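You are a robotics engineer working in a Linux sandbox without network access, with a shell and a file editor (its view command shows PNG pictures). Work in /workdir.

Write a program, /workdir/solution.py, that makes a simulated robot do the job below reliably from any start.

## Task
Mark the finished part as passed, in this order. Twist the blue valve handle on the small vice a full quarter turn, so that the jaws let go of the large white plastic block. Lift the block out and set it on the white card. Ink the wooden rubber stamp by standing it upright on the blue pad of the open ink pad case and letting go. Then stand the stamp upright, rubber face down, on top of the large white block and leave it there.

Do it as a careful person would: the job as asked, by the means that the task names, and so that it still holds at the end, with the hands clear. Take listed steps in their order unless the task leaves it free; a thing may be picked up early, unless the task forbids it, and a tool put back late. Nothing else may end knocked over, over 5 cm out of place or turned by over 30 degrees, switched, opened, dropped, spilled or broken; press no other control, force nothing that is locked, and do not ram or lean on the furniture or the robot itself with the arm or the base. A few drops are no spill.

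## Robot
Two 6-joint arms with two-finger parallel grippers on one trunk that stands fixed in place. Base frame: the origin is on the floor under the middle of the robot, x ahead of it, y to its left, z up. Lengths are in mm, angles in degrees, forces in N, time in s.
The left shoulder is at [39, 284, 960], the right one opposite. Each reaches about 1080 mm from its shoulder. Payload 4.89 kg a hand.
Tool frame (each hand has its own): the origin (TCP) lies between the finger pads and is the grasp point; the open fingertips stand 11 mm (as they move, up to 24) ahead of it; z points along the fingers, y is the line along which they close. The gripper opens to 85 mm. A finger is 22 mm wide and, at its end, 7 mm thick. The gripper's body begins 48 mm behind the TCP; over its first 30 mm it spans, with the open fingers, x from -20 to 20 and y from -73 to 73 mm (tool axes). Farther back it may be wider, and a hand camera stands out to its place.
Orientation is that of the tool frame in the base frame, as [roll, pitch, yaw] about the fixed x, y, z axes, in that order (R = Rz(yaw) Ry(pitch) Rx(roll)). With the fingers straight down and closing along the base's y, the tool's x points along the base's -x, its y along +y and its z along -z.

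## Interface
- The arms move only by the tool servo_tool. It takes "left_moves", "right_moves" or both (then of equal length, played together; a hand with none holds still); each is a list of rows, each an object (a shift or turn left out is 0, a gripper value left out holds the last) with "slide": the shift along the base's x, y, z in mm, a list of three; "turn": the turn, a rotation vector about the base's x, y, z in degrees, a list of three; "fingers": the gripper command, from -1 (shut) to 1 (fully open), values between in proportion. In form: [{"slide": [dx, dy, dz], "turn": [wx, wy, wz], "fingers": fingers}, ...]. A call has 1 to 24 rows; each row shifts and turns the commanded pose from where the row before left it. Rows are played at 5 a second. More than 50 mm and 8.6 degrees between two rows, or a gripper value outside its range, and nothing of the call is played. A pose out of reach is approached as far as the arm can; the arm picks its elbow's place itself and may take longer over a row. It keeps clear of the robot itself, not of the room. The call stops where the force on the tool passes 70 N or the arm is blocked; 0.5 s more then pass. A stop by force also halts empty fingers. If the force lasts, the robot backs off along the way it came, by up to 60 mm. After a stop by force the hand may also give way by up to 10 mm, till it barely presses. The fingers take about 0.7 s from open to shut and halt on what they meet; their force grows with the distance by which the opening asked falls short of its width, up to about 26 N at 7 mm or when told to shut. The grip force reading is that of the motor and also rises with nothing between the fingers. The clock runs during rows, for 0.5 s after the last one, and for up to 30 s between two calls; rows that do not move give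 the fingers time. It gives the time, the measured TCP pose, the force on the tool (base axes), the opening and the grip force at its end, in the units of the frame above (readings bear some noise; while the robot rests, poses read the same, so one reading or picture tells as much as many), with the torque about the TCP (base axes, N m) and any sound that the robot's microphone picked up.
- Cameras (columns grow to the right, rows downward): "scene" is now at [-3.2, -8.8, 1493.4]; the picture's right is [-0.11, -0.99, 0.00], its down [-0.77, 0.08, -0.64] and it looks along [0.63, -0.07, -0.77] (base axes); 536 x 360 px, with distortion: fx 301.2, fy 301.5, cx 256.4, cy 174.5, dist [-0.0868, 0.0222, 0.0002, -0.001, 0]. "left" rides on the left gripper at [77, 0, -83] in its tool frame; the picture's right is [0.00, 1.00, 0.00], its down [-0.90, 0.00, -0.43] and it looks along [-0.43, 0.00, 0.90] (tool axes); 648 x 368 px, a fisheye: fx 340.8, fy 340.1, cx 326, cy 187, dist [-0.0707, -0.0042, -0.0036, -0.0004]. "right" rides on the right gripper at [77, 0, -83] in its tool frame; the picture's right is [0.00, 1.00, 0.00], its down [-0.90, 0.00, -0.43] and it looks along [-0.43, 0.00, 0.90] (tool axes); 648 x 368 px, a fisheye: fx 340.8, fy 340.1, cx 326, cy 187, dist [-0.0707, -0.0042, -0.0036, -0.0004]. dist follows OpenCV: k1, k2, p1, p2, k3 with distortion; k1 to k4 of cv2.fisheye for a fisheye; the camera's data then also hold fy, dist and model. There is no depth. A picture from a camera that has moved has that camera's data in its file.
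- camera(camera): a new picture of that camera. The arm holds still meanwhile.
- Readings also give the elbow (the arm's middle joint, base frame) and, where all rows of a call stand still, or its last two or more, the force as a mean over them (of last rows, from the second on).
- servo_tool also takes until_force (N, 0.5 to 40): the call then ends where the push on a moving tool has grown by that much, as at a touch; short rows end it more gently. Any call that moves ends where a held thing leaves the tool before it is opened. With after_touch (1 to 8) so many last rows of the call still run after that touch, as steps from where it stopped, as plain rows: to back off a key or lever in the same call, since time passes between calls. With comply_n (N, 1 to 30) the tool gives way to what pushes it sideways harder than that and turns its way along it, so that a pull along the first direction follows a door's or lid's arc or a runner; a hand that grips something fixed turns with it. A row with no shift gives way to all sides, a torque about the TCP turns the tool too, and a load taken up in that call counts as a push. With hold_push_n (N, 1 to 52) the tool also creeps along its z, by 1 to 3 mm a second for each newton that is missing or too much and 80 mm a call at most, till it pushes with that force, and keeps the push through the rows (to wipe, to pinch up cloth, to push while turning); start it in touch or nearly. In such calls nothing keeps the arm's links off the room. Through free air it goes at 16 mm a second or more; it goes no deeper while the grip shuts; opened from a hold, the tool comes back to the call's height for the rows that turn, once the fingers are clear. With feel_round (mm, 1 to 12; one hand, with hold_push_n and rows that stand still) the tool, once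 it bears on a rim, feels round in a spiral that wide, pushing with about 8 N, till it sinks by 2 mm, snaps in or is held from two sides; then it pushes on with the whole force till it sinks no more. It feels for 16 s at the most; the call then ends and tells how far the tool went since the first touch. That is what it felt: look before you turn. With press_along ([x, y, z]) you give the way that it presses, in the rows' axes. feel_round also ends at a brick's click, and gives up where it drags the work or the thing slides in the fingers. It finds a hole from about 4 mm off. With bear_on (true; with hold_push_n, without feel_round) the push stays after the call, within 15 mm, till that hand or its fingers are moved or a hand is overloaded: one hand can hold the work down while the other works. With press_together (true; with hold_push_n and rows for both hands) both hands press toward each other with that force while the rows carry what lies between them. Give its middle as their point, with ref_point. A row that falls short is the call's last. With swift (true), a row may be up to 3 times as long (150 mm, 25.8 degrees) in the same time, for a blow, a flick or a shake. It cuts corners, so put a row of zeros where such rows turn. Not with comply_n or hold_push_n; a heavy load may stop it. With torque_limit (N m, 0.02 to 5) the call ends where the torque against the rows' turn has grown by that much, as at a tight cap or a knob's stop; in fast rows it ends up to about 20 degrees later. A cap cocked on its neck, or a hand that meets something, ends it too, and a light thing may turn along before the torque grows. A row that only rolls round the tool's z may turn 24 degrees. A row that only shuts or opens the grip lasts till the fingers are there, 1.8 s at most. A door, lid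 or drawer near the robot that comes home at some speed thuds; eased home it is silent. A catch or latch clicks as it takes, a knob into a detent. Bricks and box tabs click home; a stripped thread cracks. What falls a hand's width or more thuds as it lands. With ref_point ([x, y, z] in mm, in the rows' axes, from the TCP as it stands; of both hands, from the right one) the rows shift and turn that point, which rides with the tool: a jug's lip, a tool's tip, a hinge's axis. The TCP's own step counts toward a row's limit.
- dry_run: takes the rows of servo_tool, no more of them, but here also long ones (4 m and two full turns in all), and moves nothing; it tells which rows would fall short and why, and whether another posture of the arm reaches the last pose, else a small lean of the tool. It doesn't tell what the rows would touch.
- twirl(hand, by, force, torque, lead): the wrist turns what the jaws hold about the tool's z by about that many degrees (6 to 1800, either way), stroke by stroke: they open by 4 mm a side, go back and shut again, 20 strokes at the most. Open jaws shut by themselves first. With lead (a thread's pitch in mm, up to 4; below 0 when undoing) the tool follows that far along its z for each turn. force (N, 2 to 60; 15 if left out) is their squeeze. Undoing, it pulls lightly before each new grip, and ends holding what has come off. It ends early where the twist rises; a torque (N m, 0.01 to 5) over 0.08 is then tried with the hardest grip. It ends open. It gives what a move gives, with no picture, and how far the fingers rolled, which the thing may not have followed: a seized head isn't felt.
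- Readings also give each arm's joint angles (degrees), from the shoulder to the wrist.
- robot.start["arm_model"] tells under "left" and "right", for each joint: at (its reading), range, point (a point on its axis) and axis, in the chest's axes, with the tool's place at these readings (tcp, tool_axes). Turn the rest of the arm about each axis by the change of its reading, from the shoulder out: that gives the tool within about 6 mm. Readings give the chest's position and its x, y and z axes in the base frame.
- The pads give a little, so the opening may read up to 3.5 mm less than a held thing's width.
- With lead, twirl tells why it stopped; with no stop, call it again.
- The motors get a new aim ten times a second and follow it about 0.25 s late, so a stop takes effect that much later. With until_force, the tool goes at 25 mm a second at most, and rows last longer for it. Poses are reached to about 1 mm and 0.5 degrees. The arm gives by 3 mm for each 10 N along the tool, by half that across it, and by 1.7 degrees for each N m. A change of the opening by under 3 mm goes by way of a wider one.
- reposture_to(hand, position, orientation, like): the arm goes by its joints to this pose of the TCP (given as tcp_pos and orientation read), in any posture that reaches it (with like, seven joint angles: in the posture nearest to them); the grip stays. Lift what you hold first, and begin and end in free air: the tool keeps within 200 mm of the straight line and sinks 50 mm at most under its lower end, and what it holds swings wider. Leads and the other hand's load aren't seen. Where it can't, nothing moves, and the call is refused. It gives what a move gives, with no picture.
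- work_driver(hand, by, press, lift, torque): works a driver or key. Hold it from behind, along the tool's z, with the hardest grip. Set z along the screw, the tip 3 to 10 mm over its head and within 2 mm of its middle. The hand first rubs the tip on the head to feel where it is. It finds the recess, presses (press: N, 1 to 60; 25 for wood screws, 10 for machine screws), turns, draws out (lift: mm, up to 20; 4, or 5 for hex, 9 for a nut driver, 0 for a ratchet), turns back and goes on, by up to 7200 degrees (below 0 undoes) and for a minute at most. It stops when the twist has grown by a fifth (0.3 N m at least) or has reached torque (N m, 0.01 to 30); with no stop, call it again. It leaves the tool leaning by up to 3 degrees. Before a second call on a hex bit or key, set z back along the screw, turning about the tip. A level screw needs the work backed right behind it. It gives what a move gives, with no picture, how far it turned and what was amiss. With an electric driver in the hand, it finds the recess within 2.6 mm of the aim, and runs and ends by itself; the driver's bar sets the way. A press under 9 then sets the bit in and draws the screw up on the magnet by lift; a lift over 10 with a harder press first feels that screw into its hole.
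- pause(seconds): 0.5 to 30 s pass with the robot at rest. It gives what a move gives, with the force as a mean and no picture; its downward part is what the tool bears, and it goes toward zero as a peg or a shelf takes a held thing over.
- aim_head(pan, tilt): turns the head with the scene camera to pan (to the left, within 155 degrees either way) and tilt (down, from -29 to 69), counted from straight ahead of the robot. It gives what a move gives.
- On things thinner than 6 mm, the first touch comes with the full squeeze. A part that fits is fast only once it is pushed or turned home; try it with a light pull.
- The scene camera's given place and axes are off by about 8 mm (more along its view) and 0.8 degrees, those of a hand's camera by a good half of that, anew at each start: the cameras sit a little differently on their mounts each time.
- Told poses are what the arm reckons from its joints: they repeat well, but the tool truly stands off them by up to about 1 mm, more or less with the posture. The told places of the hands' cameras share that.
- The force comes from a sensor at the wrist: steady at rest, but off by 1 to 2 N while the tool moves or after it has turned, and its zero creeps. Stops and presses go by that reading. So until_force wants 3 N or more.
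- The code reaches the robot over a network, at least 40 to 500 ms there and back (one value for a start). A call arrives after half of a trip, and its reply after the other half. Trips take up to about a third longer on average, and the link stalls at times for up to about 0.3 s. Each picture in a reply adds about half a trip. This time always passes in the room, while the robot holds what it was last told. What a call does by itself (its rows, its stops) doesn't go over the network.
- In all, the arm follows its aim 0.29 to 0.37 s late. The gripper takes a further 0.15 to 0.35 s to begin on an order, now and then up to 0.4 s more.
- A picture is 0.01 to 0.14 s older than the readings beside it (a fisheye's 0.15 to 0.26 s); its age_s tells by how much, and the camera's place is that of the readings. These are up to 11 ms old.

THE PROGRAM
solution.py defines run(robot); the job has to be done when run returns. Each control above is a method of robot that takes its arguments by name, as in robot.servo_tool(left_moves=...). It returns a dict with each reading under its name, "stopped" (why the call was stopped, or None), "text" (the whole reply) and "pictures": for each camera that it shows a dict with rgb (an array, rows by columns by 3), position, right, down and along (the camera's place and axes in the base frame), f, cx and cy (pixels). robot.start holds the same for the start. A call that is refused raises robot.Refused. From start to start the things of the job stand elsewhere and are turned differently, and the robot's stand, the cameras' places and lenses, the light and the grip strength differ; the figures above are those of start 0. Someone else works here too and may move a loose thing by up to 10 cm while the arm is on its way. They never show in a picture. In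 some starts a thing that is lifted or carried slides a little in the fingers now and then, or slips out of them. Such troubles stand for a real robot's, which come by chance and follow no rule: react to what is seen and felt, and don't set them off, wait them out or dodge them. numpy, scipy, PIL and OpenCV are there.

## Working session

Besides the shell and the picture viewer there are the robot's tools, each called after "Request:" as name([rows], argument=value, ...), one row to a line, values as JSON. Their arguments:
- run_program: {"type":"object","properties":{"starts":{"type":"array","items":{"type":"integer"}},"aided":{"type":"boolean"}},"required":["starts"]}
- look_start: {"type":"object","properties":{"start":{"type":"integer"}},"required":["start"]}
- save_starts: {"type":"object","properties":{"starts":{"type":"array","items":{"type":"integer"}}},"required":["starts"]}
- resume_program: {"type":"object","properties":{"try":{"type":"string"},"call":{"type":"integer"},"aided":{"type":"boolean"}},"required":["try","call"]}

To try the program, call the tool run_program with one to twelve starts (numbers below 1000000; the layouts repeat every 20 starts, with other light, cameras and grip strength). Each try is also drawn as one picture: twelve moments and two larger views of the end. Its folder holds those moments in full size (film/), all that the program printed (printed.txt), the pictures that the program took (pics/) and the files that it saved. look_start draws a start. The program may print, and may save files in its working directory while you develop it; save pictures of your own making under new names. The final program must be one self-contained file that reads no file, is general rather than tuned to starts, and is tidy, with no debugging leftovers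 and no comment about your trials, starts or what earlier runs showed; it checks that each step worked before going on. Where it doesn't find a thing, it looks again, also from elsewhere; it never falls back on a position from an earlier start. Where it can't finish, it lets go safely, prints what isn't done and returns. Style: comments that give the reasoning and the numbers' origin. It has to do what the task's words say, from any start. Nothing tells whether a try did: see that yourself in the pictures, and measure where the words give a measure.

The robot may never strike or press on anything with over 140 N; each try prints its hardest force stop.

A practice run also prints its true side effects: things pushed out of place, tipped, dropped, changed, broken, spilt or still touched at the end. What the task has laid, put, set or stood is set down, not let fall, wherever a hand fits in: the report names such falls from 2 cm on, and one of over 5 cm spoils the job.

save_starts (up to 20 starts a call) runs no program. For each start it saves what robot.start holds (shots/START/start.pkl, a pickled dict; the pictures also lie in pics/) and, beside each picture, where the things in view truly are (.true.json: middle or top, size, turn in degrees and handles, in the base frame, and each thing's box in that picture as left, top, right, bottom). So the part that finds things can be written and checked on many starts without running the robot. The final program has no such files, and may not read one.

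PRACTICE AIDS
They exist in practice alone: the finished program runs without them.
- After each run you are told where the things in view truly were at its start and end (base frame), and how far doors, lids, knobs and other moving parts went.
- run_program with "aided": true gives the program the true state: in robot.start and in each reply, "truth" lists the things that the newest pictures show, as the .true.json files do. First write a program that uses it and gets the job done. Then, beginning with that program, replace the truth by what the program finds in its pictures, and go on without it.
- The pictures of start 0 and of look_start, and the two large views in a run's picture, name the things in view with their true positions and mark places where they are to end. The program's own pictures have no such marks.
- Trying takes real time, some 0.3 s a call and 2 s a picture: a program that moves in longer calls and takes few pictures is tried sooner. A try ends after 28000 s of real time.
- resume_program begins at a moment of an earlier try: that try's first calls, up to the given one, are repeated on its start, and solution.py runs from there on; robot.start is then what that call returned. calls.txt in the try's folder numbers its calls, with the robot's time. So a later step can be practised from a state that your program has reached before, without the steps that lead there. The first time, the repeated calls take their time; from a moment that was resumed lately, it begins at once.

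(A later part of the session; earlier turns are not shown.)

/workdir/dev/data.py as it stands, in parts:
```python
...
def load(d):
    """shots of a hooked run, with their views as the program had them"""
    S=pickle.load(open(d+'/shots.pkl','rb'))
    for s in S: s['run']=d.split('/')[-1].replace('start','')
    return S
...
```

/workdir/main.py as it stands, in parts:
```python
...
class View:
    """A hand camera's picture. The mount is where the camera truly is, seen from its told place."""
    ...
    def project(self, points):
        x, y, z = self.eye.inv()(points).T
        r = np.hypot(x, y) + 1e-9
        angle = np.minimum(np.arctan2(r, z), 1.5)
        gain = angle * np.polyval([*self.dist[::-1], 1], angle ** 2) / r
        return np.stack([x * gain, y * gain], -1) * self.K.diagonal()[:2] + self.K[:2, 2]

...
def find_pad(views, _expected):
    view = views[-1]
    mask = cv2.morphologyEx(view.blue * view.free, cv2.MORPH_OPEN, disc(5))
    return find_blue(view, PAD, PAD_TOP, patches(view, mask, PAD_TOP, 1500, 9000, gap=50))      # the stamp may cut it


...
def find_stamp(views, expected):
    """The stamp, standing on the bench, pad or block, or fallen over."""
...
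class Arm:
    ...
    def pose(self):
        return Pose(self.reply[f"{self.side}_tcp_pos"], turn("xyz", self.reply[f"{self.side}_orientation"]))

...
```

Request:
run_program(starts=[14,15,16,17,18,19,40,41,42,43,44,45])

```text
start 14: the program ran to its end; ended at 208 s after 105 calls; force stops 0; side effects: none; picture: runs/011_start14/film.png
truly, at the start (base frame, mm): vice valve middle [850.0, -145.0, 881.0], turned to 90.0 degrees (shut 0.0, open 90.0); large plastic block middle [800.0, -60.0, 862.0], turned -90.0 degrees; inspection card middle [638.0, -87.0, 830.0], turned -165.0 degrees; rubber stamp middle [638.0, 267.0, 869.0], turned 66.0 degrees; ink pad top [670.0, 93.0, 844.0], turned 168.0 degrees; ink pad middle [662.0, 58.0, 838.0], turned 168.0 degrees
truly, at the end (base frame, mm): vice valve middle [850.0, -145.0, 881.0], turned to -0.0 degrees (shut 0.0, open 90.0); large plastic block middle [639.0, -88.0, 850.0], turned -75.0 degrees; inspection card middle [638.0, -87.0, 830.0], turned -165.0 degrees; rubber stamp middle [640.0, -88.0, 909.0], turned 15.0 degrees; ink pad top [670.0, 93.0, 844.0], turned 168.0 degrees
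truly, parts that move: vice valve turns from 0 (shut) to 90 (open) degrees: 90 at the start, -0 to 90 on the way, -0 at the end; vice jaw slides from 0 (shut) to 40 (open) mm: 16.4 at the start, -0 to 16.4 on the way, -0 at the end; index key slides from 0 (shut) to 4 (open) mm: -0 at the start, -0 to -0 on the way, -0 at the end; scan key slides from 0 (shut) to 4 (open) mm: -0 at the start, -0 to -0 on the way, -0 at the end; reset key slides from 0 (shut) to 4 (open) mm: -0 at the start, -0 to -0 on the way, -0 at the end; emergency stop slides from 0 (shut) to 8 (open) mm: 0 at the start, 0 to 0 on the way, 0 at the end; main switch turns from 0 (shut) to 90 (open) degrees: 0 at the start, 0 to 0 on the way, 0 at the end; indexing table turns from 0 (shut) to 36000 (open) degrees: 0 at the start, 0 to 0 on the way, 0 at the end
Done.

start 15: the program ran to its end; ended at 210 s after 104 calls; force stops 0; side effects: none; picture: runs/011_start15/film.png
truly, at the start (base frame, mm): vice valve middle [900.0, -245.0, 881.0], turned to 90.0 degrees (shut 0.0, open 90.0); large plastic block middle [850.0, -160.0, 862.0], turned -90.0 degrees; inspection card middle [581.0, 3.0, 830.0], turned 164.0 degrees; rubber stamp middle [609.0, 432.0, 869.0], turned -126.0 degrees; ink pad top [555.0, 263.0, 844.0], turned 174.0 degrees; ink pad middle [551.0, 227.0, 838.0], turned 174.0 degrees
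truly, at the end (base frame, mm): vice valve middle [900.0, -245.0, 881.0], turned to -0.0 degrees (shut 0.0, open 90.0); large plastic block middle [582.0, 2.0, 850.0], turned -106.0 degrees; inspection card middle [581.0, 3.0, 830.0], turned 164.0 degrees; rubber stamp middle [582.0, 1.0, 909.0], turned -107.0 degrees; ink pad top [555.0, 263.0, 844.0], turned 174.0 degrees; ink pad middle [551.0, 227.0, 838.0], turned 174.0 degrees
truly, parts that move: vice valve turns from 0 (shut) to 90 (open) degrees: 90 at the start, -0 to 90 on the way, -0 at the end; vice jaw slides from 0 (shut) to 40 (open) mm: 16.4 at the start, -0 to 16.4 on the way, -0 at the end; indexing table turns from 0 (shut) to 36000 (open) degrees: 0 at the start, 0 to 0 on the way, 0 at the end; main switch turns from 0 (shut) to 90 (open) degrees: 0 at the start, 0 to 0 on the way, 0 at the end; reset key slides from 0 (shut) to 4 (open) mm: -0 at the start, -0 to -0 on the way, -0 at the end; index key slides from 0 (shut) to 4 (open) mm: -0 at the start, -0 to -0 on the way, -0 at the end; scan key slides from 0 (shut) to 4 (open) mm: -0 at the start, -0 to -0 on the way, -0 at the end; emergency stop slides from 0 (shut) to 8 (open) mm: 0 at the start, 0 to 0 on the way, 0 at the end
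Done.

start 16: the program ran to its end; ended at 227 s after 112 calls; force stops 0; side effects: none; picture: runs/011_start16/film.png
truly, at the start (base frame, mm): vice valve middle [850.0, -195.0, 881.0], turned to 90.0 degrees (shut 0.0, open 90.0); large plastic block middle [799.0, -110.0, 862.0], turned -90.0 degrees; inspection card middle [591.0, -123.0, 830.0], turned 25.0 degrees; rubber stamp middle [670.0, 328.0, 869.0], turned -139.0 degrees; ink pad top [530.0, 73.0, 844.0], turned -19.0 degrees; ink pad middle [542.0, 107.0, 838.0], turned -19.0 degrees
truly, at the end (base frame, mm): vice valve middle [850.0, -195.0, 881.0], turned to -0.0 degrees (shut 0.0, open 90.0); large plastic block middle [591.0, -123.0, 850.0], turned -65.0 degrees; inspection card middle [591.0, -123.0, 830.0], turned 25.0 degrees; rubber stamp middle [591.0, -124.0, 909.0], turned -155.0 degrees; ink pad top [530.0, 73.0, 844.0], turned -19.0 degrees
truly, parts that move: vice valve turns from 0 (shut) to 90 (open) degrees: 90 at the start, -0 to 90 on the way, -0 at the end; vice jaw slides from 0 (shut) to 40 (open) mm: 16.4 at the start, -0 to 16.4 on the way, -0 at the end; reset key slides from 0 (shut) to 4 (open) mm: -0 at the start, -0 to -0 on the way, -0 at the end; main switch turns from 0 (shut) to 90 (open) degrees: 0 at the start, 0 to 0 on the way, 0 at the end; emergency stop slides from 0 (shut) to 8 (open) mm: 0 at the start, 0 to 0 on the way, 0 at the end; indexing table turns from 0 (shut) to 36000 (open) degrees: 0 at the start, 0 to 0 on the way, 0 at the end; index key slides from 0 (shut) to 4 (open) mm: -0 at the start, -0 to -0 on the way, -0 at the end; scan key slides from 0 (shut) to 4 (open) mm: -0 at the start, -0 to -0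 on the way, -0 at the end
Done.

start 17: the program ran to its end; ended at 235 s after 108 calls; force stops 0; side effects: none; picture: runs/011_start17/film.png
truly, at the start (base frame, mm): vice valve middle [850.0, -145.0, 881.0], turned to 90.0 degrees (shut 0.0, open 90.0); large plastic block middle [800.0, -60.0, 862.0], turned -90.0 degrees; inspection card middle [637.0, -156.0, 830.0], turned -117.0 degrees; rubber stamp middle [690.0, 202.0, 869.0], turned 104.0 degrees; ink pad top [598.0, 52.0, 844.0], turned 132.0 degrees; ink pad middle [571.0, 28.0, 838.0], turned 132.0 degrees; vice jaw middle [800.0, -88.0, 852.0], slid to 16.4 (shut 0.0, open 40.0)
truly, at the end (base frame, mm): vice valve middle [850.0, -145.0, 881.0], turned to -0.0 degrees (shut 0.0, open 90.0); large plastic block middle [637.0, -159.0, 850.0], turned -118.0 degrees; inspection card middle [637.0, -156.0, 830.0], turned -117.0 degrees; rubber stamp middle [637.0, -159.0, 909.0], turned 63.0 degrees; ink pad top [598.0, 52.0, 844.0], turned 132.0 degrees
truly, parts that move: vice valve turns from 0 (shut) to 90 (open) degrees: 90 at the start, -0 to 90 on the way, -0 at the end; vice jaw slides from 0 (shut) to 40 (open) mm: 16.4 at the start, -0 to 16.4 on the way, -0 at the end; index key slides from 0 (shut) to 4 (open) mm: -0 at the start, -0 to -0 on the way, -0 at the end; reset key slides from 0 (shut) to 4 (open) mm: -0 at the start, -0 to -0 on the way, -0 at the end; emergency stop slides from 0 (shut) to 8 (open) mm: 0 at the start, 0 to 0 on the way, 0 at the end; main switch turns from 0 (shut) to 90 (open) degrees: 0 at the start, 0 to 0 on the way, 0 at the end; indexing table turns from 0 (shut) to 36000 (open) degrees: 0 at the start, 0 to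 0 on the way, 0 at the end; scan key slides from 0 (shut) to 4 (open) mm: -0 at the start, -0 to -0 on the way, -0 at the end
Done.

start 18: the program ran to its end; ended at 194 s after 105 calls; force stops 0; side effects: none; picture: runs/011_start18/film.png
truly, at the start (base frame, mm): vice valve middle [850.0, -195.0, 881.0], turned to 90.0 degrees (shut 0.0, open 90.0); large plastic block middle [800.0, -110.0, 862.0], turned -90.0 degrees; inspection card middle [565.0, -110.0, 830.0], turned -99.0 degrees; rubber stamp middle [667.0, 227.0, 869.0], turned 71.0 degrees; ink pad top [531.0, 228.0, 844.0], turned -159.0 degrees; ink pad middle [544.0, 194.0, 838.0], turned -159.0 degrees
truly, at the end (base frame, mm): vice valve middle [850.0, -195.0, 881.0], turned to 0.0 degrees (shut 0.0, open 90.0); large plastic block middle [565.0, -110.0, 850.0], turned -98.0 degrees; inspection card middle [565.0, -110.0, 830.0], turned -99.0 degrees; rubber stamp middle [565.0, -111.0, 909.0], turned 81.0 degrees; ink pad top [531.0, 228.0, 844.0], turned -159.0 degrees
truly, parts that move: vice valve turns from 0 (shut) to 90 (open) degrees: 90 at the start, -0 to 90 on the way, 0 at the end; vice jaw slides from 0 (shut) to 40 (open) mm: 16.4 at the start, -0 to 16.4 on the way, -0 at the end; reset key slides from 0 (shut) to 4 (open) mm: -0 at the start, -0 to -0 on the way, -0 at the end; index key slides from 0 (shut) to 4 (open) mm: -0 at the start, -0 to -0 on the way, -0 at the end; scan key slides from 0 (shut) to 4 (open) mm: -0 at the start, -0 to -0 on the way, -0 at the end; main switch turns from 0 (shut) to 90 (open) degrees: 0 at the start, 0 to 0 on the way, 0 at the end; emergency stop slides from 0 (shut) to 8 (open) mm: 0 at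 the start, 0 to 0 on the way, 0 at the end; indexing table turns from 0 (shut) to 36000 (open) degrees: 0 at the start, 0 to 0 on the way, 0 at the end
Done.

start 19: the program ran to its end; ended at 227 s after 105 calls; force stops 0; side effects: none; picture: runs/011_start19/film.png
truly, at the start (base frame, mm): vice valve middle [900.0, -195.0, 881.0], turned to 90.0 degrees (shut 0.0, open 90.0); large plastic block middle [850.0, -110.0, 862.0], turned -90.0 degrees; inspection card middle [654.0, -194.0, 830.0], turned -112.0 degrees; rubber stamp middle [624.0, 234.0, 869.0], turned -30.0 degrees; ink pad top [582.0, 36.0, 844.0], turned -32.0 degrees; ink pad middle [601.0, 67.0, 838.0], turned -32.0 degrees
truly, at the end (base frame, mm): vice valve middle [900.0, -195.0, 881.0], turned to 0.0 degrees (shut 0.0, open 90.0); large plastic block middle [654.0, -194.0, 850.0], turned -112.0 degrees; inspection card middle [654.0, -194.0, 830.0], turned -112.0 degrees; rubber stamp middle [654.0, -194.0, 909.0], turned -111.0 degrees; ink pad top [582.0, 36.0, 844.0], turned -32.0 degrees
truly, parts that move: vice valve turns from 0 (shut) to 90 (open) degrees: 90 at the start, -0 to 90 on the way, 0 at the end; vice jaw slides from 0 (shut) to 40 (open) mm: 16.4 at the start, -0 to 16.4 on the way, -0 at the end; reset key slides from 0 (shut) to 4 (open) mm: -0 at the start, -0 to -0 on the way, -0 at the end; main switch turns from 0 (shut) to 90 (open) degrees: 0 at the start, 0 to 0 on the way, 0 at the end; emergency stop slides from 0 (shut) to 8 (open) mm: 0 at the start, 0 to 0 on the way, 0 at the end; indexing table turns from 0 (shut) to 36000 (open) degrees: 0 at the start, 0 to 0 on the way, 0 at the end; index key slides from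 0 (shut) to 4 (open) mm: -0 at the start, -0 to -0 on the way, -0 at the end; scan key slides from 0 (shut) to 4 (open) mm: -0 at the start, -0 to -0 on the way, -0 at the end
Done.

start 40: the program ran to its end; ended at 197 s after 105 calls; force stops 0; side effects: none; picture: runs/011_start40/film.png
truly, at the start (base frame, mm): vice valve middle [850.0, -195.0, 881.0], turned to 90.0 degrees (shut 0.0, open 90.0); large plastic block middle [800.0, -110.0, 862.0], turned -90.0 degrees; inspection card middle [627.0, -154.0, 830.0], turned 98.0 degrees; rubber stamp middle [474.0, 158.0, 869.0], turned 101.0 degrees; ink pad top [683.0, 123.0, 844.0], turned 26.0 degrees; ink pad middle [667.0, 156.0, 838.0], turned 26.0 degrees
truly, at the end (base frame, mm): vice valve middle [850.0, -195.0, 881.0], turned to 0.0 degrees (shut 0.0, open 90.0); large plastic block middle [628.0, -155.0, 850.0], turned -82.0 degrees; inspection card middle [627.0, -154.0, 830.0], turned 98.0 degrees; rubber stamp middle [628.0, -156.0, 909.0], turned 98.0 degrees; ink pad top [683.0, 123.0, 844.0], turned 26.0 degrees
truly, parts that move: vice valve turns from 0 (shut) to 90 (open) degrees: 90 at the start, -0 to 90 on the way, 0 at the end; vice jaw slides from 0 (shut) to 40 (open) mm: 16.4 at the start, -0 to 16.4 on the way, -0 at the end; reset key slides from 0 (shut) to 4 (open) mm: -0 at the start, -0 to -0 on the way, -0 at the end; index key slides from 0 (shut) to 4 (open) mm: -0 at the start, -0 to -0 on the way, -0 at the end; main switch turns from 0 (shut) to 90 (open) degrees: 0 at the start, 0 to 0 on the way, 0 at the end; emergency stop slides from 0 (shut) to 8 (open) mm: 0 at the start, 0 to 0 on the way, 0 at the end; indexing table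 turns from 0 (shut) to 36000 (open) degrees: 0 at the start, 0 to 0 on the way, 0 at the end; scan key slides from 0 (shut) to 4 (open) mm: -0 at the start, -0 to -0 on the way, -0 at the end
Done.

start 41: the program ran to its end; ended at 208 s after 106 calls; force stops 0; side effects: none; picture: runs/011_start41/film.png
truly, at the start (base frame, mm): vice valve middle [850.0, -245.0, 881.0], turned to 90.0 degrees (shut 0.0, open 90.0); large plastic block middle [800.0, -160.0, 862.0], turned -90.0 degrees; inspection card middle [580.0, -221.0, 830.0], turned 87.0 degrees; rubber stamp middle [531.0, 428.0, 869.0], turned -48.0 degrees; ink pad top [615.0, 180.0, 844.0], turned 138.0 degrees; ink pad middle [591.0, 153.0, 838.0], turned 138.0 degrees
truly, at the end (base frame, mm): vice valve middle [850.0, -245.0, 881.0], turned to -0.0 degrees (shut 0.0, open 90.0); large plastic block middle [581.0, -223.0, 850.0], turned -93.0 degrees; inspection card middle [580.0, -221.0, 830.0], turned 87.0 degrees; rubber stamp middle [581.0, -223.0, 909.0], turned -93.0 degrees; ink pad top [615.0, 180.0, 844.0], turned 138.0 degrees
truly, parts that move: vice valve turns from 0 (shut) to 90 (open) degrees: 90 at the start, -0 to 90 on the way, -0 at the end; vice jaw slides from 0 (shut) to 40 (open) mm: 16.4 at the start, -0 to 16.4 on the way, -0 at the end; reset key slides from 0 (shut) to 4 (open) mm: -0 at the start, -0 to -0 on the way, -0 at the end; index key slides from 0 (shut) to 4 (open) mm: -0 at the start, -0 to -0 on the way, -0 at the end; scan key slides from 0 (shut) to 4 (open) mm: -0 at the start, -0 to -0 on the way, -0 at the end; main switch turns from 0 (shut) to 90 (open) degrees: 0 at the start, 0 to 0 on the way, 0 at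 the end; indexing table turns from 0 (shut) to 36000 (open) degrees: 0 at the start, 0 to 0 on the way, 0 at the end; emergency stop slides from 0 (shut) to 8 (open) mm: 0 at the start, 0 to 0 on the way, 0 at the end
Done.

start 42: the program ran to its end; ended at 243 s after 121 calls; force stops 0; side effects: none; picture: runs/011_start42/film.png
truly, at the start (base frame, mm): vice valve middle [800.0, -195.0, 881.0], turned to 90.0 degrees (shut 0.0, open 90.0); large plastic block middle [750.0, -110.0, 862.0], turned -90.0 degrees; inspection card middle [549.0, -180.0, 830.0], turned -74.0 degrees; rubber stamp middle [532.0, 166.0, 869.0], turned 80.0 degrees; ink pad top [559.0, 29.0, 844.0], turned -165.0 degrees; ink pad middle [568.0, -6.0, 838.0], turned -165.0 degrees; vice jaw middle [750.0, -138.0, 852.0], slid to 16.4 (shut 0.0, open 40.0); indexing table middle [890.0, 150.0, 874.0], turned to 0.0 degrees (shut 0.0, open 36000.0)
truly, at the end (base frame, mm): vice valve middle [800.0, -195.0, 881.0], turned to -0.0 degrees (shut 0.0, open 90.0); large plastic block middle [550.0, -180.0, 850.0], turned -73.0 degrees; inspection card middle [549.0, -180.0, 830.0], turned -74.0 degrees; rubber stamp middle [550.0, -181.0, 909.0], turned 15.0 degrees; ink pad top [559.0, 29.0, 844.0], turned -165.0 degrees
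truly, parts that move: vice valve turns from 0 (shut) to 90 (open) degrees: 90 at the start, -0 to 90 on the way, -0 at the end; vice jaw slides from 0 (shut) to 40 (open) mm: 16.4 at the start, -0 to 16.4 on the way, -0 at the end; indexing table turns from 0 (shut) to 36000 (open) degrees: 0 at the start, 0 to 0 on the way, 0 at the end; reset key slides from 0 (shut) to 4 (open) mm: -0 at the start, -0 to -0 on the way, -0 at the end; index key slides from 0 (shut) to 4 (open) mm: -0 at the start, -0 to -0 on the way, -0 at the end; scan key slides from 0 (shut) to 4 (open) mm: -0 at the start, -0 to -0 on the way, -0 at the end; emergency stop slides from 0 (shut) to 8 (open) mm: 0 at the start, 0 to 0 on the way, 0 at the end; main switch turns from 0 (shut) to 90 (open) degrees: 0 at the start, 0 to 0 on the way, 0 at the end
Trouble: the stamp slipped.
Done.

start 43: the program ran to its end; ended at 210 s after 106 calls; force stops 0; side effects: none; picture: runs/011_start43/film.png
truly, at the start (base frame, mm): vice valve middle [850.0, -145.0, 881.0], turned to 90.0 degrees (shut 0.0, open 90.0); large plastic block middle [800.0, -60.0, 862.0], turned -90.0 degrees; inspection card middle [574.0, -170.0, 830.0], turned 54.0 degrees; rubber stamp middle [530.0, 438.0, 869.0], turned 60.0 degrees; ink pad top [552.0, 314.0, 844.0], turned -173.0 degrees; ink pad middle [556.0, 278.0, 838.0], turned -173.0 degrees
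truly, at the end (base frame, mm): vice valve middle [850.0, -145.0, 881.0], turned to -0.0 degrees (shut 0.0, open 90.0); large plastic block middle [575.0, -170.0, 850.0], turned -36.0 degrees; inspection card middle [574.0, -170.0, 830.0], turned 54.0 degrees; rubber stamp middle [574.0, -171.0, 909.0], turned 53.0 degrees; ink pad top [552.0, 314.0, 844.0], turned -173.0 degrees; ink pad middle [556.0, 278.0, 838.0], turned -173.0 degrees
truly, parts that move: vice valve turns from 0 (shut) to 90 (open) degrees: 90 at the start, -0 to 90 on the way, -0 at the end; vice jaw slides from 0 (shut) to 40 (open) mm: 16.4 at the start, -0 to 16.4 on the way, -0 at the end; reset key slides from 0 (shut) to 4 (open) mm: -0 at the start, -0 to -0 on the way, -0 at the end; emergency stop slides from 0 (shut) to 8 (open) mm: 0 at the start, 0 to 0 on the way, 0 at the end; main switch turns from 0 (shut) to 90 (open) degrees: 0 at the start, 0 to 0 on the way, 0 at the end; indexing table turns from 0 (shut) to 36000 (open) degrees: 0 at the start, 0 to 0 on the way, 0 at the end; index key slides from 0 (shut) to 4 (open) mm: -0 at the start, -0 to -0 on the way, -0 at the end; scan key slides from 0 (shut) to 4 (open) mm: -0 at the start, -0 to -0 on the way, -0 at the end
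Done.

start 44: the program ran to its end; ended at 203 s after 113 calls; force stops 0; side effects: none; picture: runs/011_start44/film.png
truly, at the start (base frame, mm): vice valve middle [800.0, -245.0, 881.0], turned to 90.0 degrees (shut 0.0, open 90.0); large plastic block middle [750.0, -160.0, 862.0], turned -90.0 degrees; inspection card middle [544.0, -252.0, 830.0], turned 84.0 degrees; rubber stamp middle [648.0, 311.0, 869.0], turned -31.0 degrees; ink pad top [588.0, 71.0, 844.0], turned -91.0 degrees; ink pad middle [624.0, 70.0, 838.0], turned -91.0 degrees; brass cube middle [718.0, 389.0, 850.0], turned -90.0 degrees
truly, at the end (base frame, mm): vice valve middle [800.0, -245.0, 881.0], turned to 0.1 degrees (shut 0.0, open 90.0); large plastic block middle [545.0, -253.0, 850.0], turned -96.0 degrees; inspection card middle [544.0, -252.0, 830.0], turned 84.0 degrees; rubber stamp middle [544.0, -252.0, 909.0], turned -96.0 degrees; ink pad top [588.0, 71.0, 844.0], turned -91.0 degrees; steel cube middle [718.0, 473.0, 850.0], turned -90.0 degrees; brass cube middle [718.0, 389.0, 850.0], turned -90.0 degrees
truly, parts that move: vice valve turns from 0 (shut) to 90 (open) degrees: 90 at the start, -0 to 90 on the way, 0.1 at the end; vice jaw slides from 0 (shut) to 40 (open) mm: 16.4 at the start, -0 to 16.4 on the way, -0 at the end; reset key slides from 0 (shut) to 4 (open) mm: -0 at the start, -0 to -0 on the way, -0 at the end; index key slides from 0 (shut) to 4 (open) mm: -0 at the start, -0 to -0 on the way, -0 at the end; scan key slides from 0 (shut) to 4 (open) mm: -0 at the start, -0 to -0 on the way, -0 at the end; emergency stop slides from 0 (shut) to 8 (open) mm: 0 at the start, 0 to 0 on the way, 0 at the end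; main switch turns from 0 (shut) to 90 (open) degrees: 0 at the start, 0 to 0 on the way, 0 at the end; indexing table turns from 0 (shut) to 36000 (open) degrees: 0 at the start, 0 to 0 on the way, 0 at the end
Done.

start 45: the program ran to its end; ended at 213 s after 105 calls; force stops 0; side effects: none; picture: runs/011_start45/film.png
truly, at the start (base frame, mm): vice valve middle [850.0, -195.0, 881.0], turned to 90.0 degrees (shut 0.0, open 90.0); large plastic block middle [800.0, -110.0, 862.0], turned -90.0 degrees; inspection card middle [532.0, -188.0, 830.0], turned -159.0 degrees; rubber stamp middle [607.0, 271.0, 869.0], turned 17.0 degrees; ink pad top [692.0, -6.0, 844.0], turned 30.0 degrees; ink pad middle [674.0, 25.0, 838.0], turned 30.0 degrees
truly, at the end (base frame, mm): vice valve middle [850.0, -195.0, 881.0], turned to -0.0 degrees (shut 0.0, open 90.0); large plastic block middle [533.0, -189.0, 850.0], turned -69.0 degrees; inspection card middle [532.0, -188.0, 830.0], turned -159.0 degrees; rubber stamp middle [533.0, -189.0, 909.0], turned 16.0 degrees; ink pad top [692.0, -6.0, 844.0], turned 30.0 degrees
truly, parts that move: vice valve turns from 0 (shut) to 90 (open) degrees: 90 at the start, -0 to 90 on the way, -0 at the end; vice jaw slides from 0 (shut) to 40 (open) mm: 16.4 at the start, -0 to 16.4 on the way, -0 at the end; reset key slides from 0 (shut) to 4 (open) mm: -0 at the start, -0 to -0 on the way, -0 at the end; main switch turns from 0 (shut) to 90 (open) degrees: 0 at the start, 0 to 0 on the way, 0 at the end; emergency stop slides from 0 (shut) to 8 (open) mm: 0 at the start, 0 to 0 on the way, 0 at the end; indexing table turns from 0 (shut) to 36000 (open) degrees: 0 at the start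, 0 to 0 on the way, 0 at the end; index key slides from 0 (shut) to 4 (open) mm: -0 at the start, -0 to -0 on the way, -0 at the end; scan key slides from 0 (shut) to 4 (open) mm: -0 at the start, -0 to -0 on the way, -0 at the end
Done.
```

View /workdir/runs/011_start42/film.png

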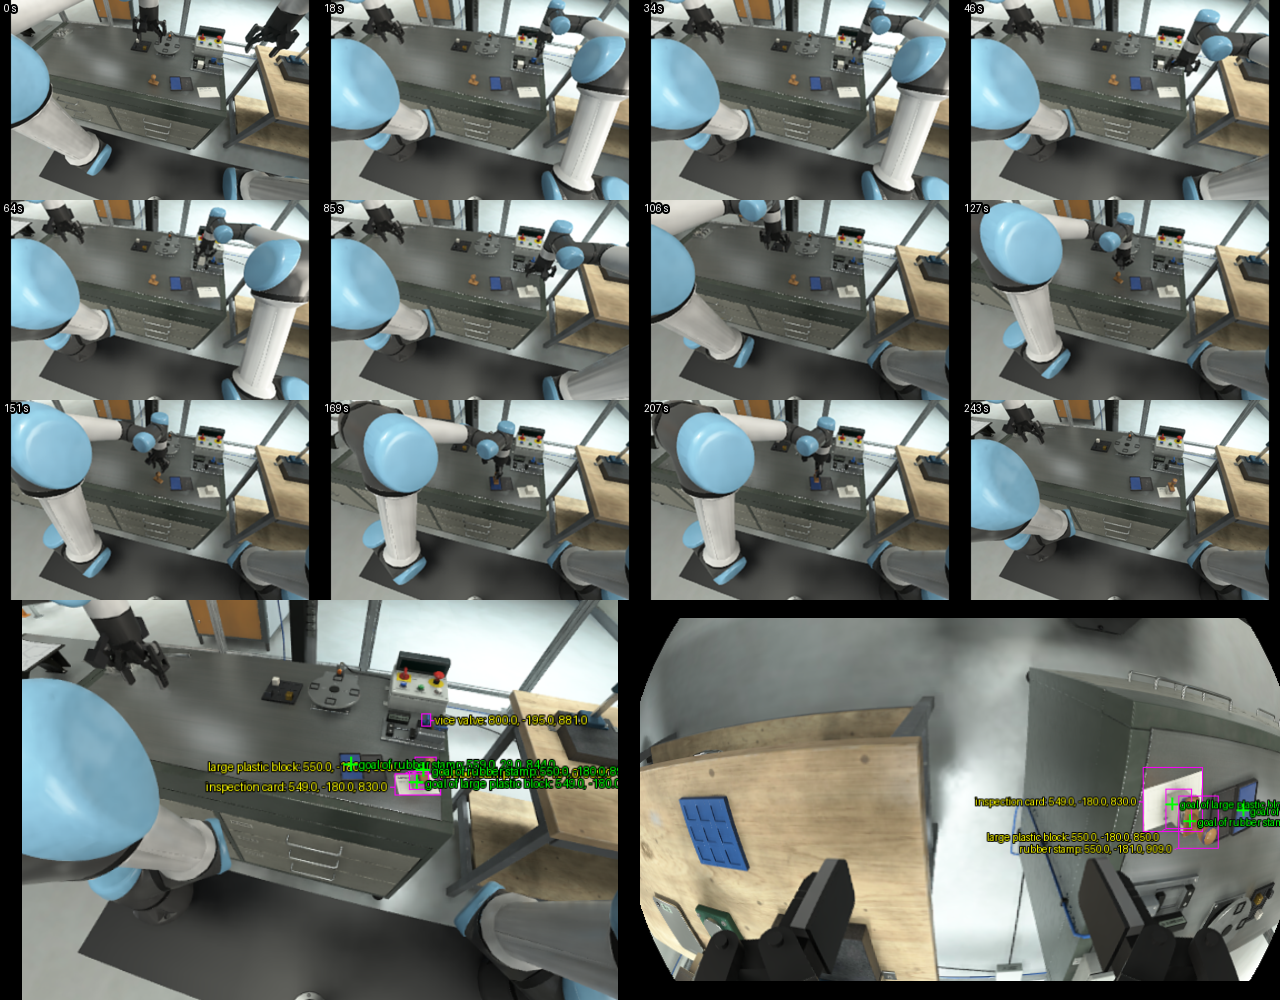

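```bash
cd /workdir; ls runs/011_start42 runs/011_start42/pics | head -80; cut -c1-170 runs/011_start42/calls.txt | sed -n 55,125p
```

```text
runs/011_start42:
calls.txt
film
film.png
pics
printed.txt
solution.py

runs/011_start42/pics:
000_left.json
000_left.png
000_right.json
000_right.png
000_scene.json
000_scene.png
004_right.json
004_right.png
008_right.json
008_right.png
023_right.json
023_right.png
027_right.json
027_right.png
031_right.json
031_right.png
034_right.json
034_right.png
045_right.json
045_right.png
056_right.json
056_right.png
057_right.json
057_right.png
062_left.json
062_left.png
066_left.json
066_left.png
070_left.json
070_left.png
073_left.json
073_left.png
074_left.json
074_left.png
090_left.json
090_left.png
092_left.json
092_left.png
096_left.json
096_left.png
098_left.json
098_left.png
108_left.json
108_left.png
110_left.json
110_left.png
119_left.json
119_left.png
120_left.json
120_left.png
122_left.json
122_left.png
124_left.json
124_left.png
126_left.json
126_left.png
136_left.json
136_left.png
140_left.json
140_left.png
148_left.json
148_left.png
55 110.3 s servo_tool
56 110.5 s camera
57 111.2 s camera
58 113.8 s servo_tool
59 115.8 s servo_tool
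60 119.3 s servo_tool
61 121.3 s servo_tool
62 122.7 s servo_tool
63 124.6 s servo_tool
64 127.0 s servo_tool
65 128.6 s pause
66 130.5 s servo_tool
67 132.9 s servo_tool
68 134.5 s servo_tool
69 134.7 s camera
70 137.7 s servo_tool
71 137.8 s camera
72 141.5 s servo_tool
73 143.1 s servo_tool
74 143.3 s camera
75 145.7 s servo_tool
76 145.8 s camera
77 149.0 s servo_tool
78 151.3 s servo_tool
79 154.7 s servo_tool
80 156.7 s servo_tool
81 158.1 s servo_tool
82 159.9 s servo_tool
83 162.6 s servo_tool
84 162.8 s camera
85 167.4 s servo_tool
86 167.5 s camera
87 169.3 s servo_tool
88 172.0 s servo_tool
89 173.8 s servo_tool
90 175.6 s servo_tool
91 177.4 s servo_tool
92 181.9 s servo_tool
93 182.0 s camera
94 182.7 s camera
95 185.7 s servo_tool
96 185.9 s camera
97 187.8 s servo_tool
98 187.9 s camera
99 191.2 s servo_tool
100 191.4 s camera
101 196.4 s servo_tool
102 198.4 s servo_tool
103 201.8 s servo_tool
104 203.8 s servo_tool
105 205.2 s servo_tool
106 207.1 s servo_tool
107 211.5 s servo_tool
108 211.7 s camera
109 213.5 s servo_tool
110 218.0 s servo_tool
111 218.2 s camera
112 219.9 s servo_tool
113 222.8 s servo_tool
114 224.6 s servo_tool
115 226.4 s servo_tool
116 228.2 s servo_tool
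117 232.8 s servo_tool
118 233.0 s camera
119 235.1 s servo_tool
120 238.9 s servo_tool
121 242.7 s servo_tool
```

```bash
cd /workdir && cat > dev/proof.py <<'E'
import sys,glob,json,re,numpy as np,cv2
sys.path.insert(0,'/workdir')
from main import *
rows=[]
def view(f):
    j=json.load(open(f[:-4]+'.json')); j['rgb']=cv2.imread(f)[...,::-1]; j.setdefault('f',j.get('fx')); return View(j),j['rgb']
for d in sorted(glob.glob('runs/%s_*'%sys.argv[1]),key=lambda d:int(d.split('start')[1])):
    fs=[f for f in sorted(glob.glob(d+'/pics/*.png')) if 'scene' not in f and '/000' not in f]
    ink=None
    for f in fs[8:-1]:
        v,rgb=view(f)
        if v.eye.p[2]<1035: continue
        s=find_stamp([v],None); 
        if s.score<.55: continue
        p=find_pad([v],None)
        if p.score>.3 and np.linalg.norm((p.pose.p-s.pose.p)[:2])<30 and np.linalg.norm((v.eye.p-s.pose.p)[:2])<110: ink=(f,v,rgb,s.pose); break
    v,rgb=view(fs[-1]); end=(fs[-1],v,rgb,find_stamp([v],None).pose)
    t=[]
    for e in (ink,end):
        if e is None: t.append(np.zeros((210,210,3),np.uint8)); continue
        f,v,rgb,P=e; c=v.project(P([[0,0,35]]))[0]
        im=cv2.getRectSubPix(np.ascontiguousarray(rgb[...,::-1]),(250,250),tuple(map(float,c))); im=cv2.resize(im,(210,210))
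        cv2.putText(im,d.split('start')[1]+':'+f.split('/')[-1][:3],(2,14),0,.5,(0,0,255),1); t.append(im)
    rows.append(np.hstack(t))
while len(rows)%3: rows.append(np.zeros_like(rows[0]))
cv2.imwrite('dev/proof_%s.png'%sys.argv[1],np.vstack([np.hstack(rows[i:i+3]) for i in range(0,len(rows),3)]))
E
python dev/proof.py 011
```

```text
(no output)
```

View /workdir/dev/proof_011.png

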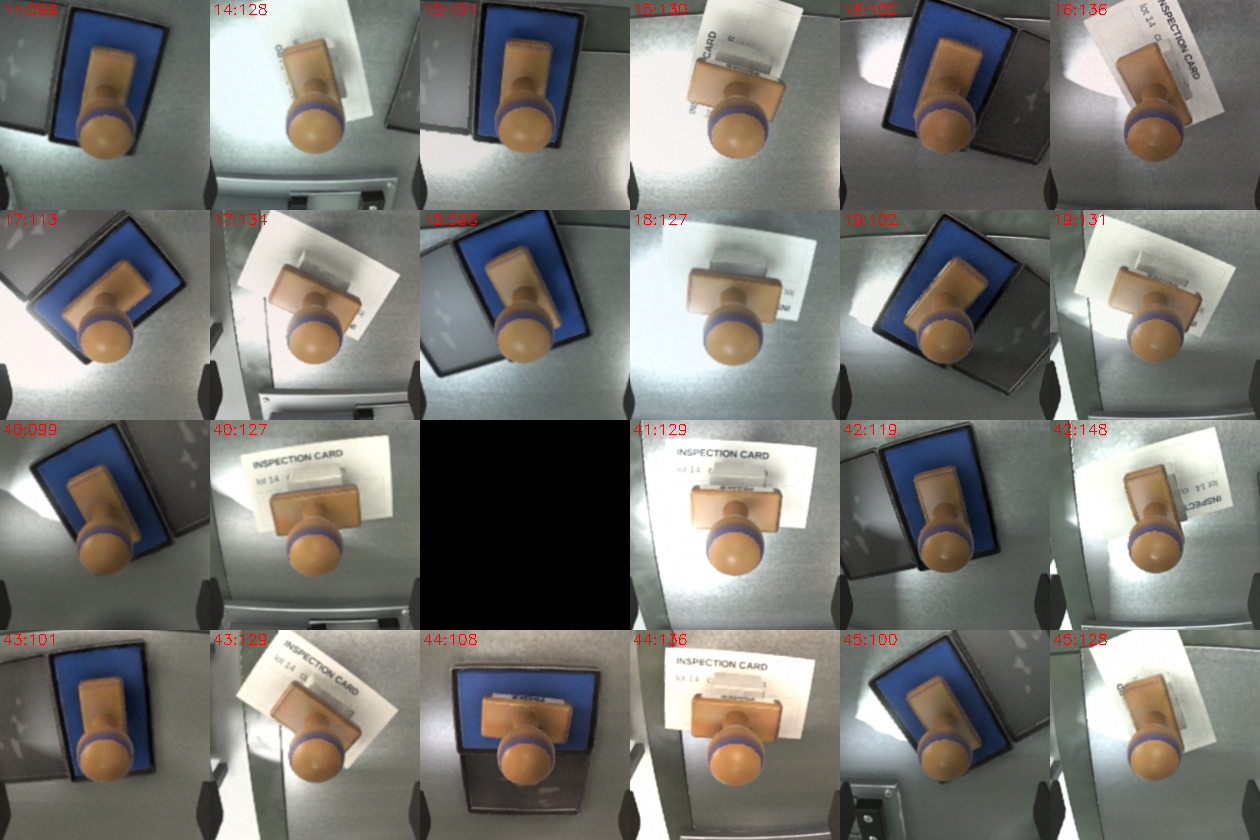

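```bash
cd /workdir && python - <<'E'
import glob,cv2,numpy as np
fs=[f for f in sorted(glob.glob('runs/011_start41/pics/*.png')) if 'scene' not in f][-10:-4]
fs+=['runs/011_start42/pics/%s_left.png'%n for n in('074','090','092')]
ims=[]
for f in fs:
    im=cv2.resize(cv2.imread(f),(454,258)); cv2.putText(im,f[9:],(2,14),0,.5,(0,0,255),1); ims.append(im)
cv2.imwrite('dev/m2.png',np.vstack([np.hstack(ims[i:i+3]) for i in (0,3,6)]))
E
```

```text
(no output)
```

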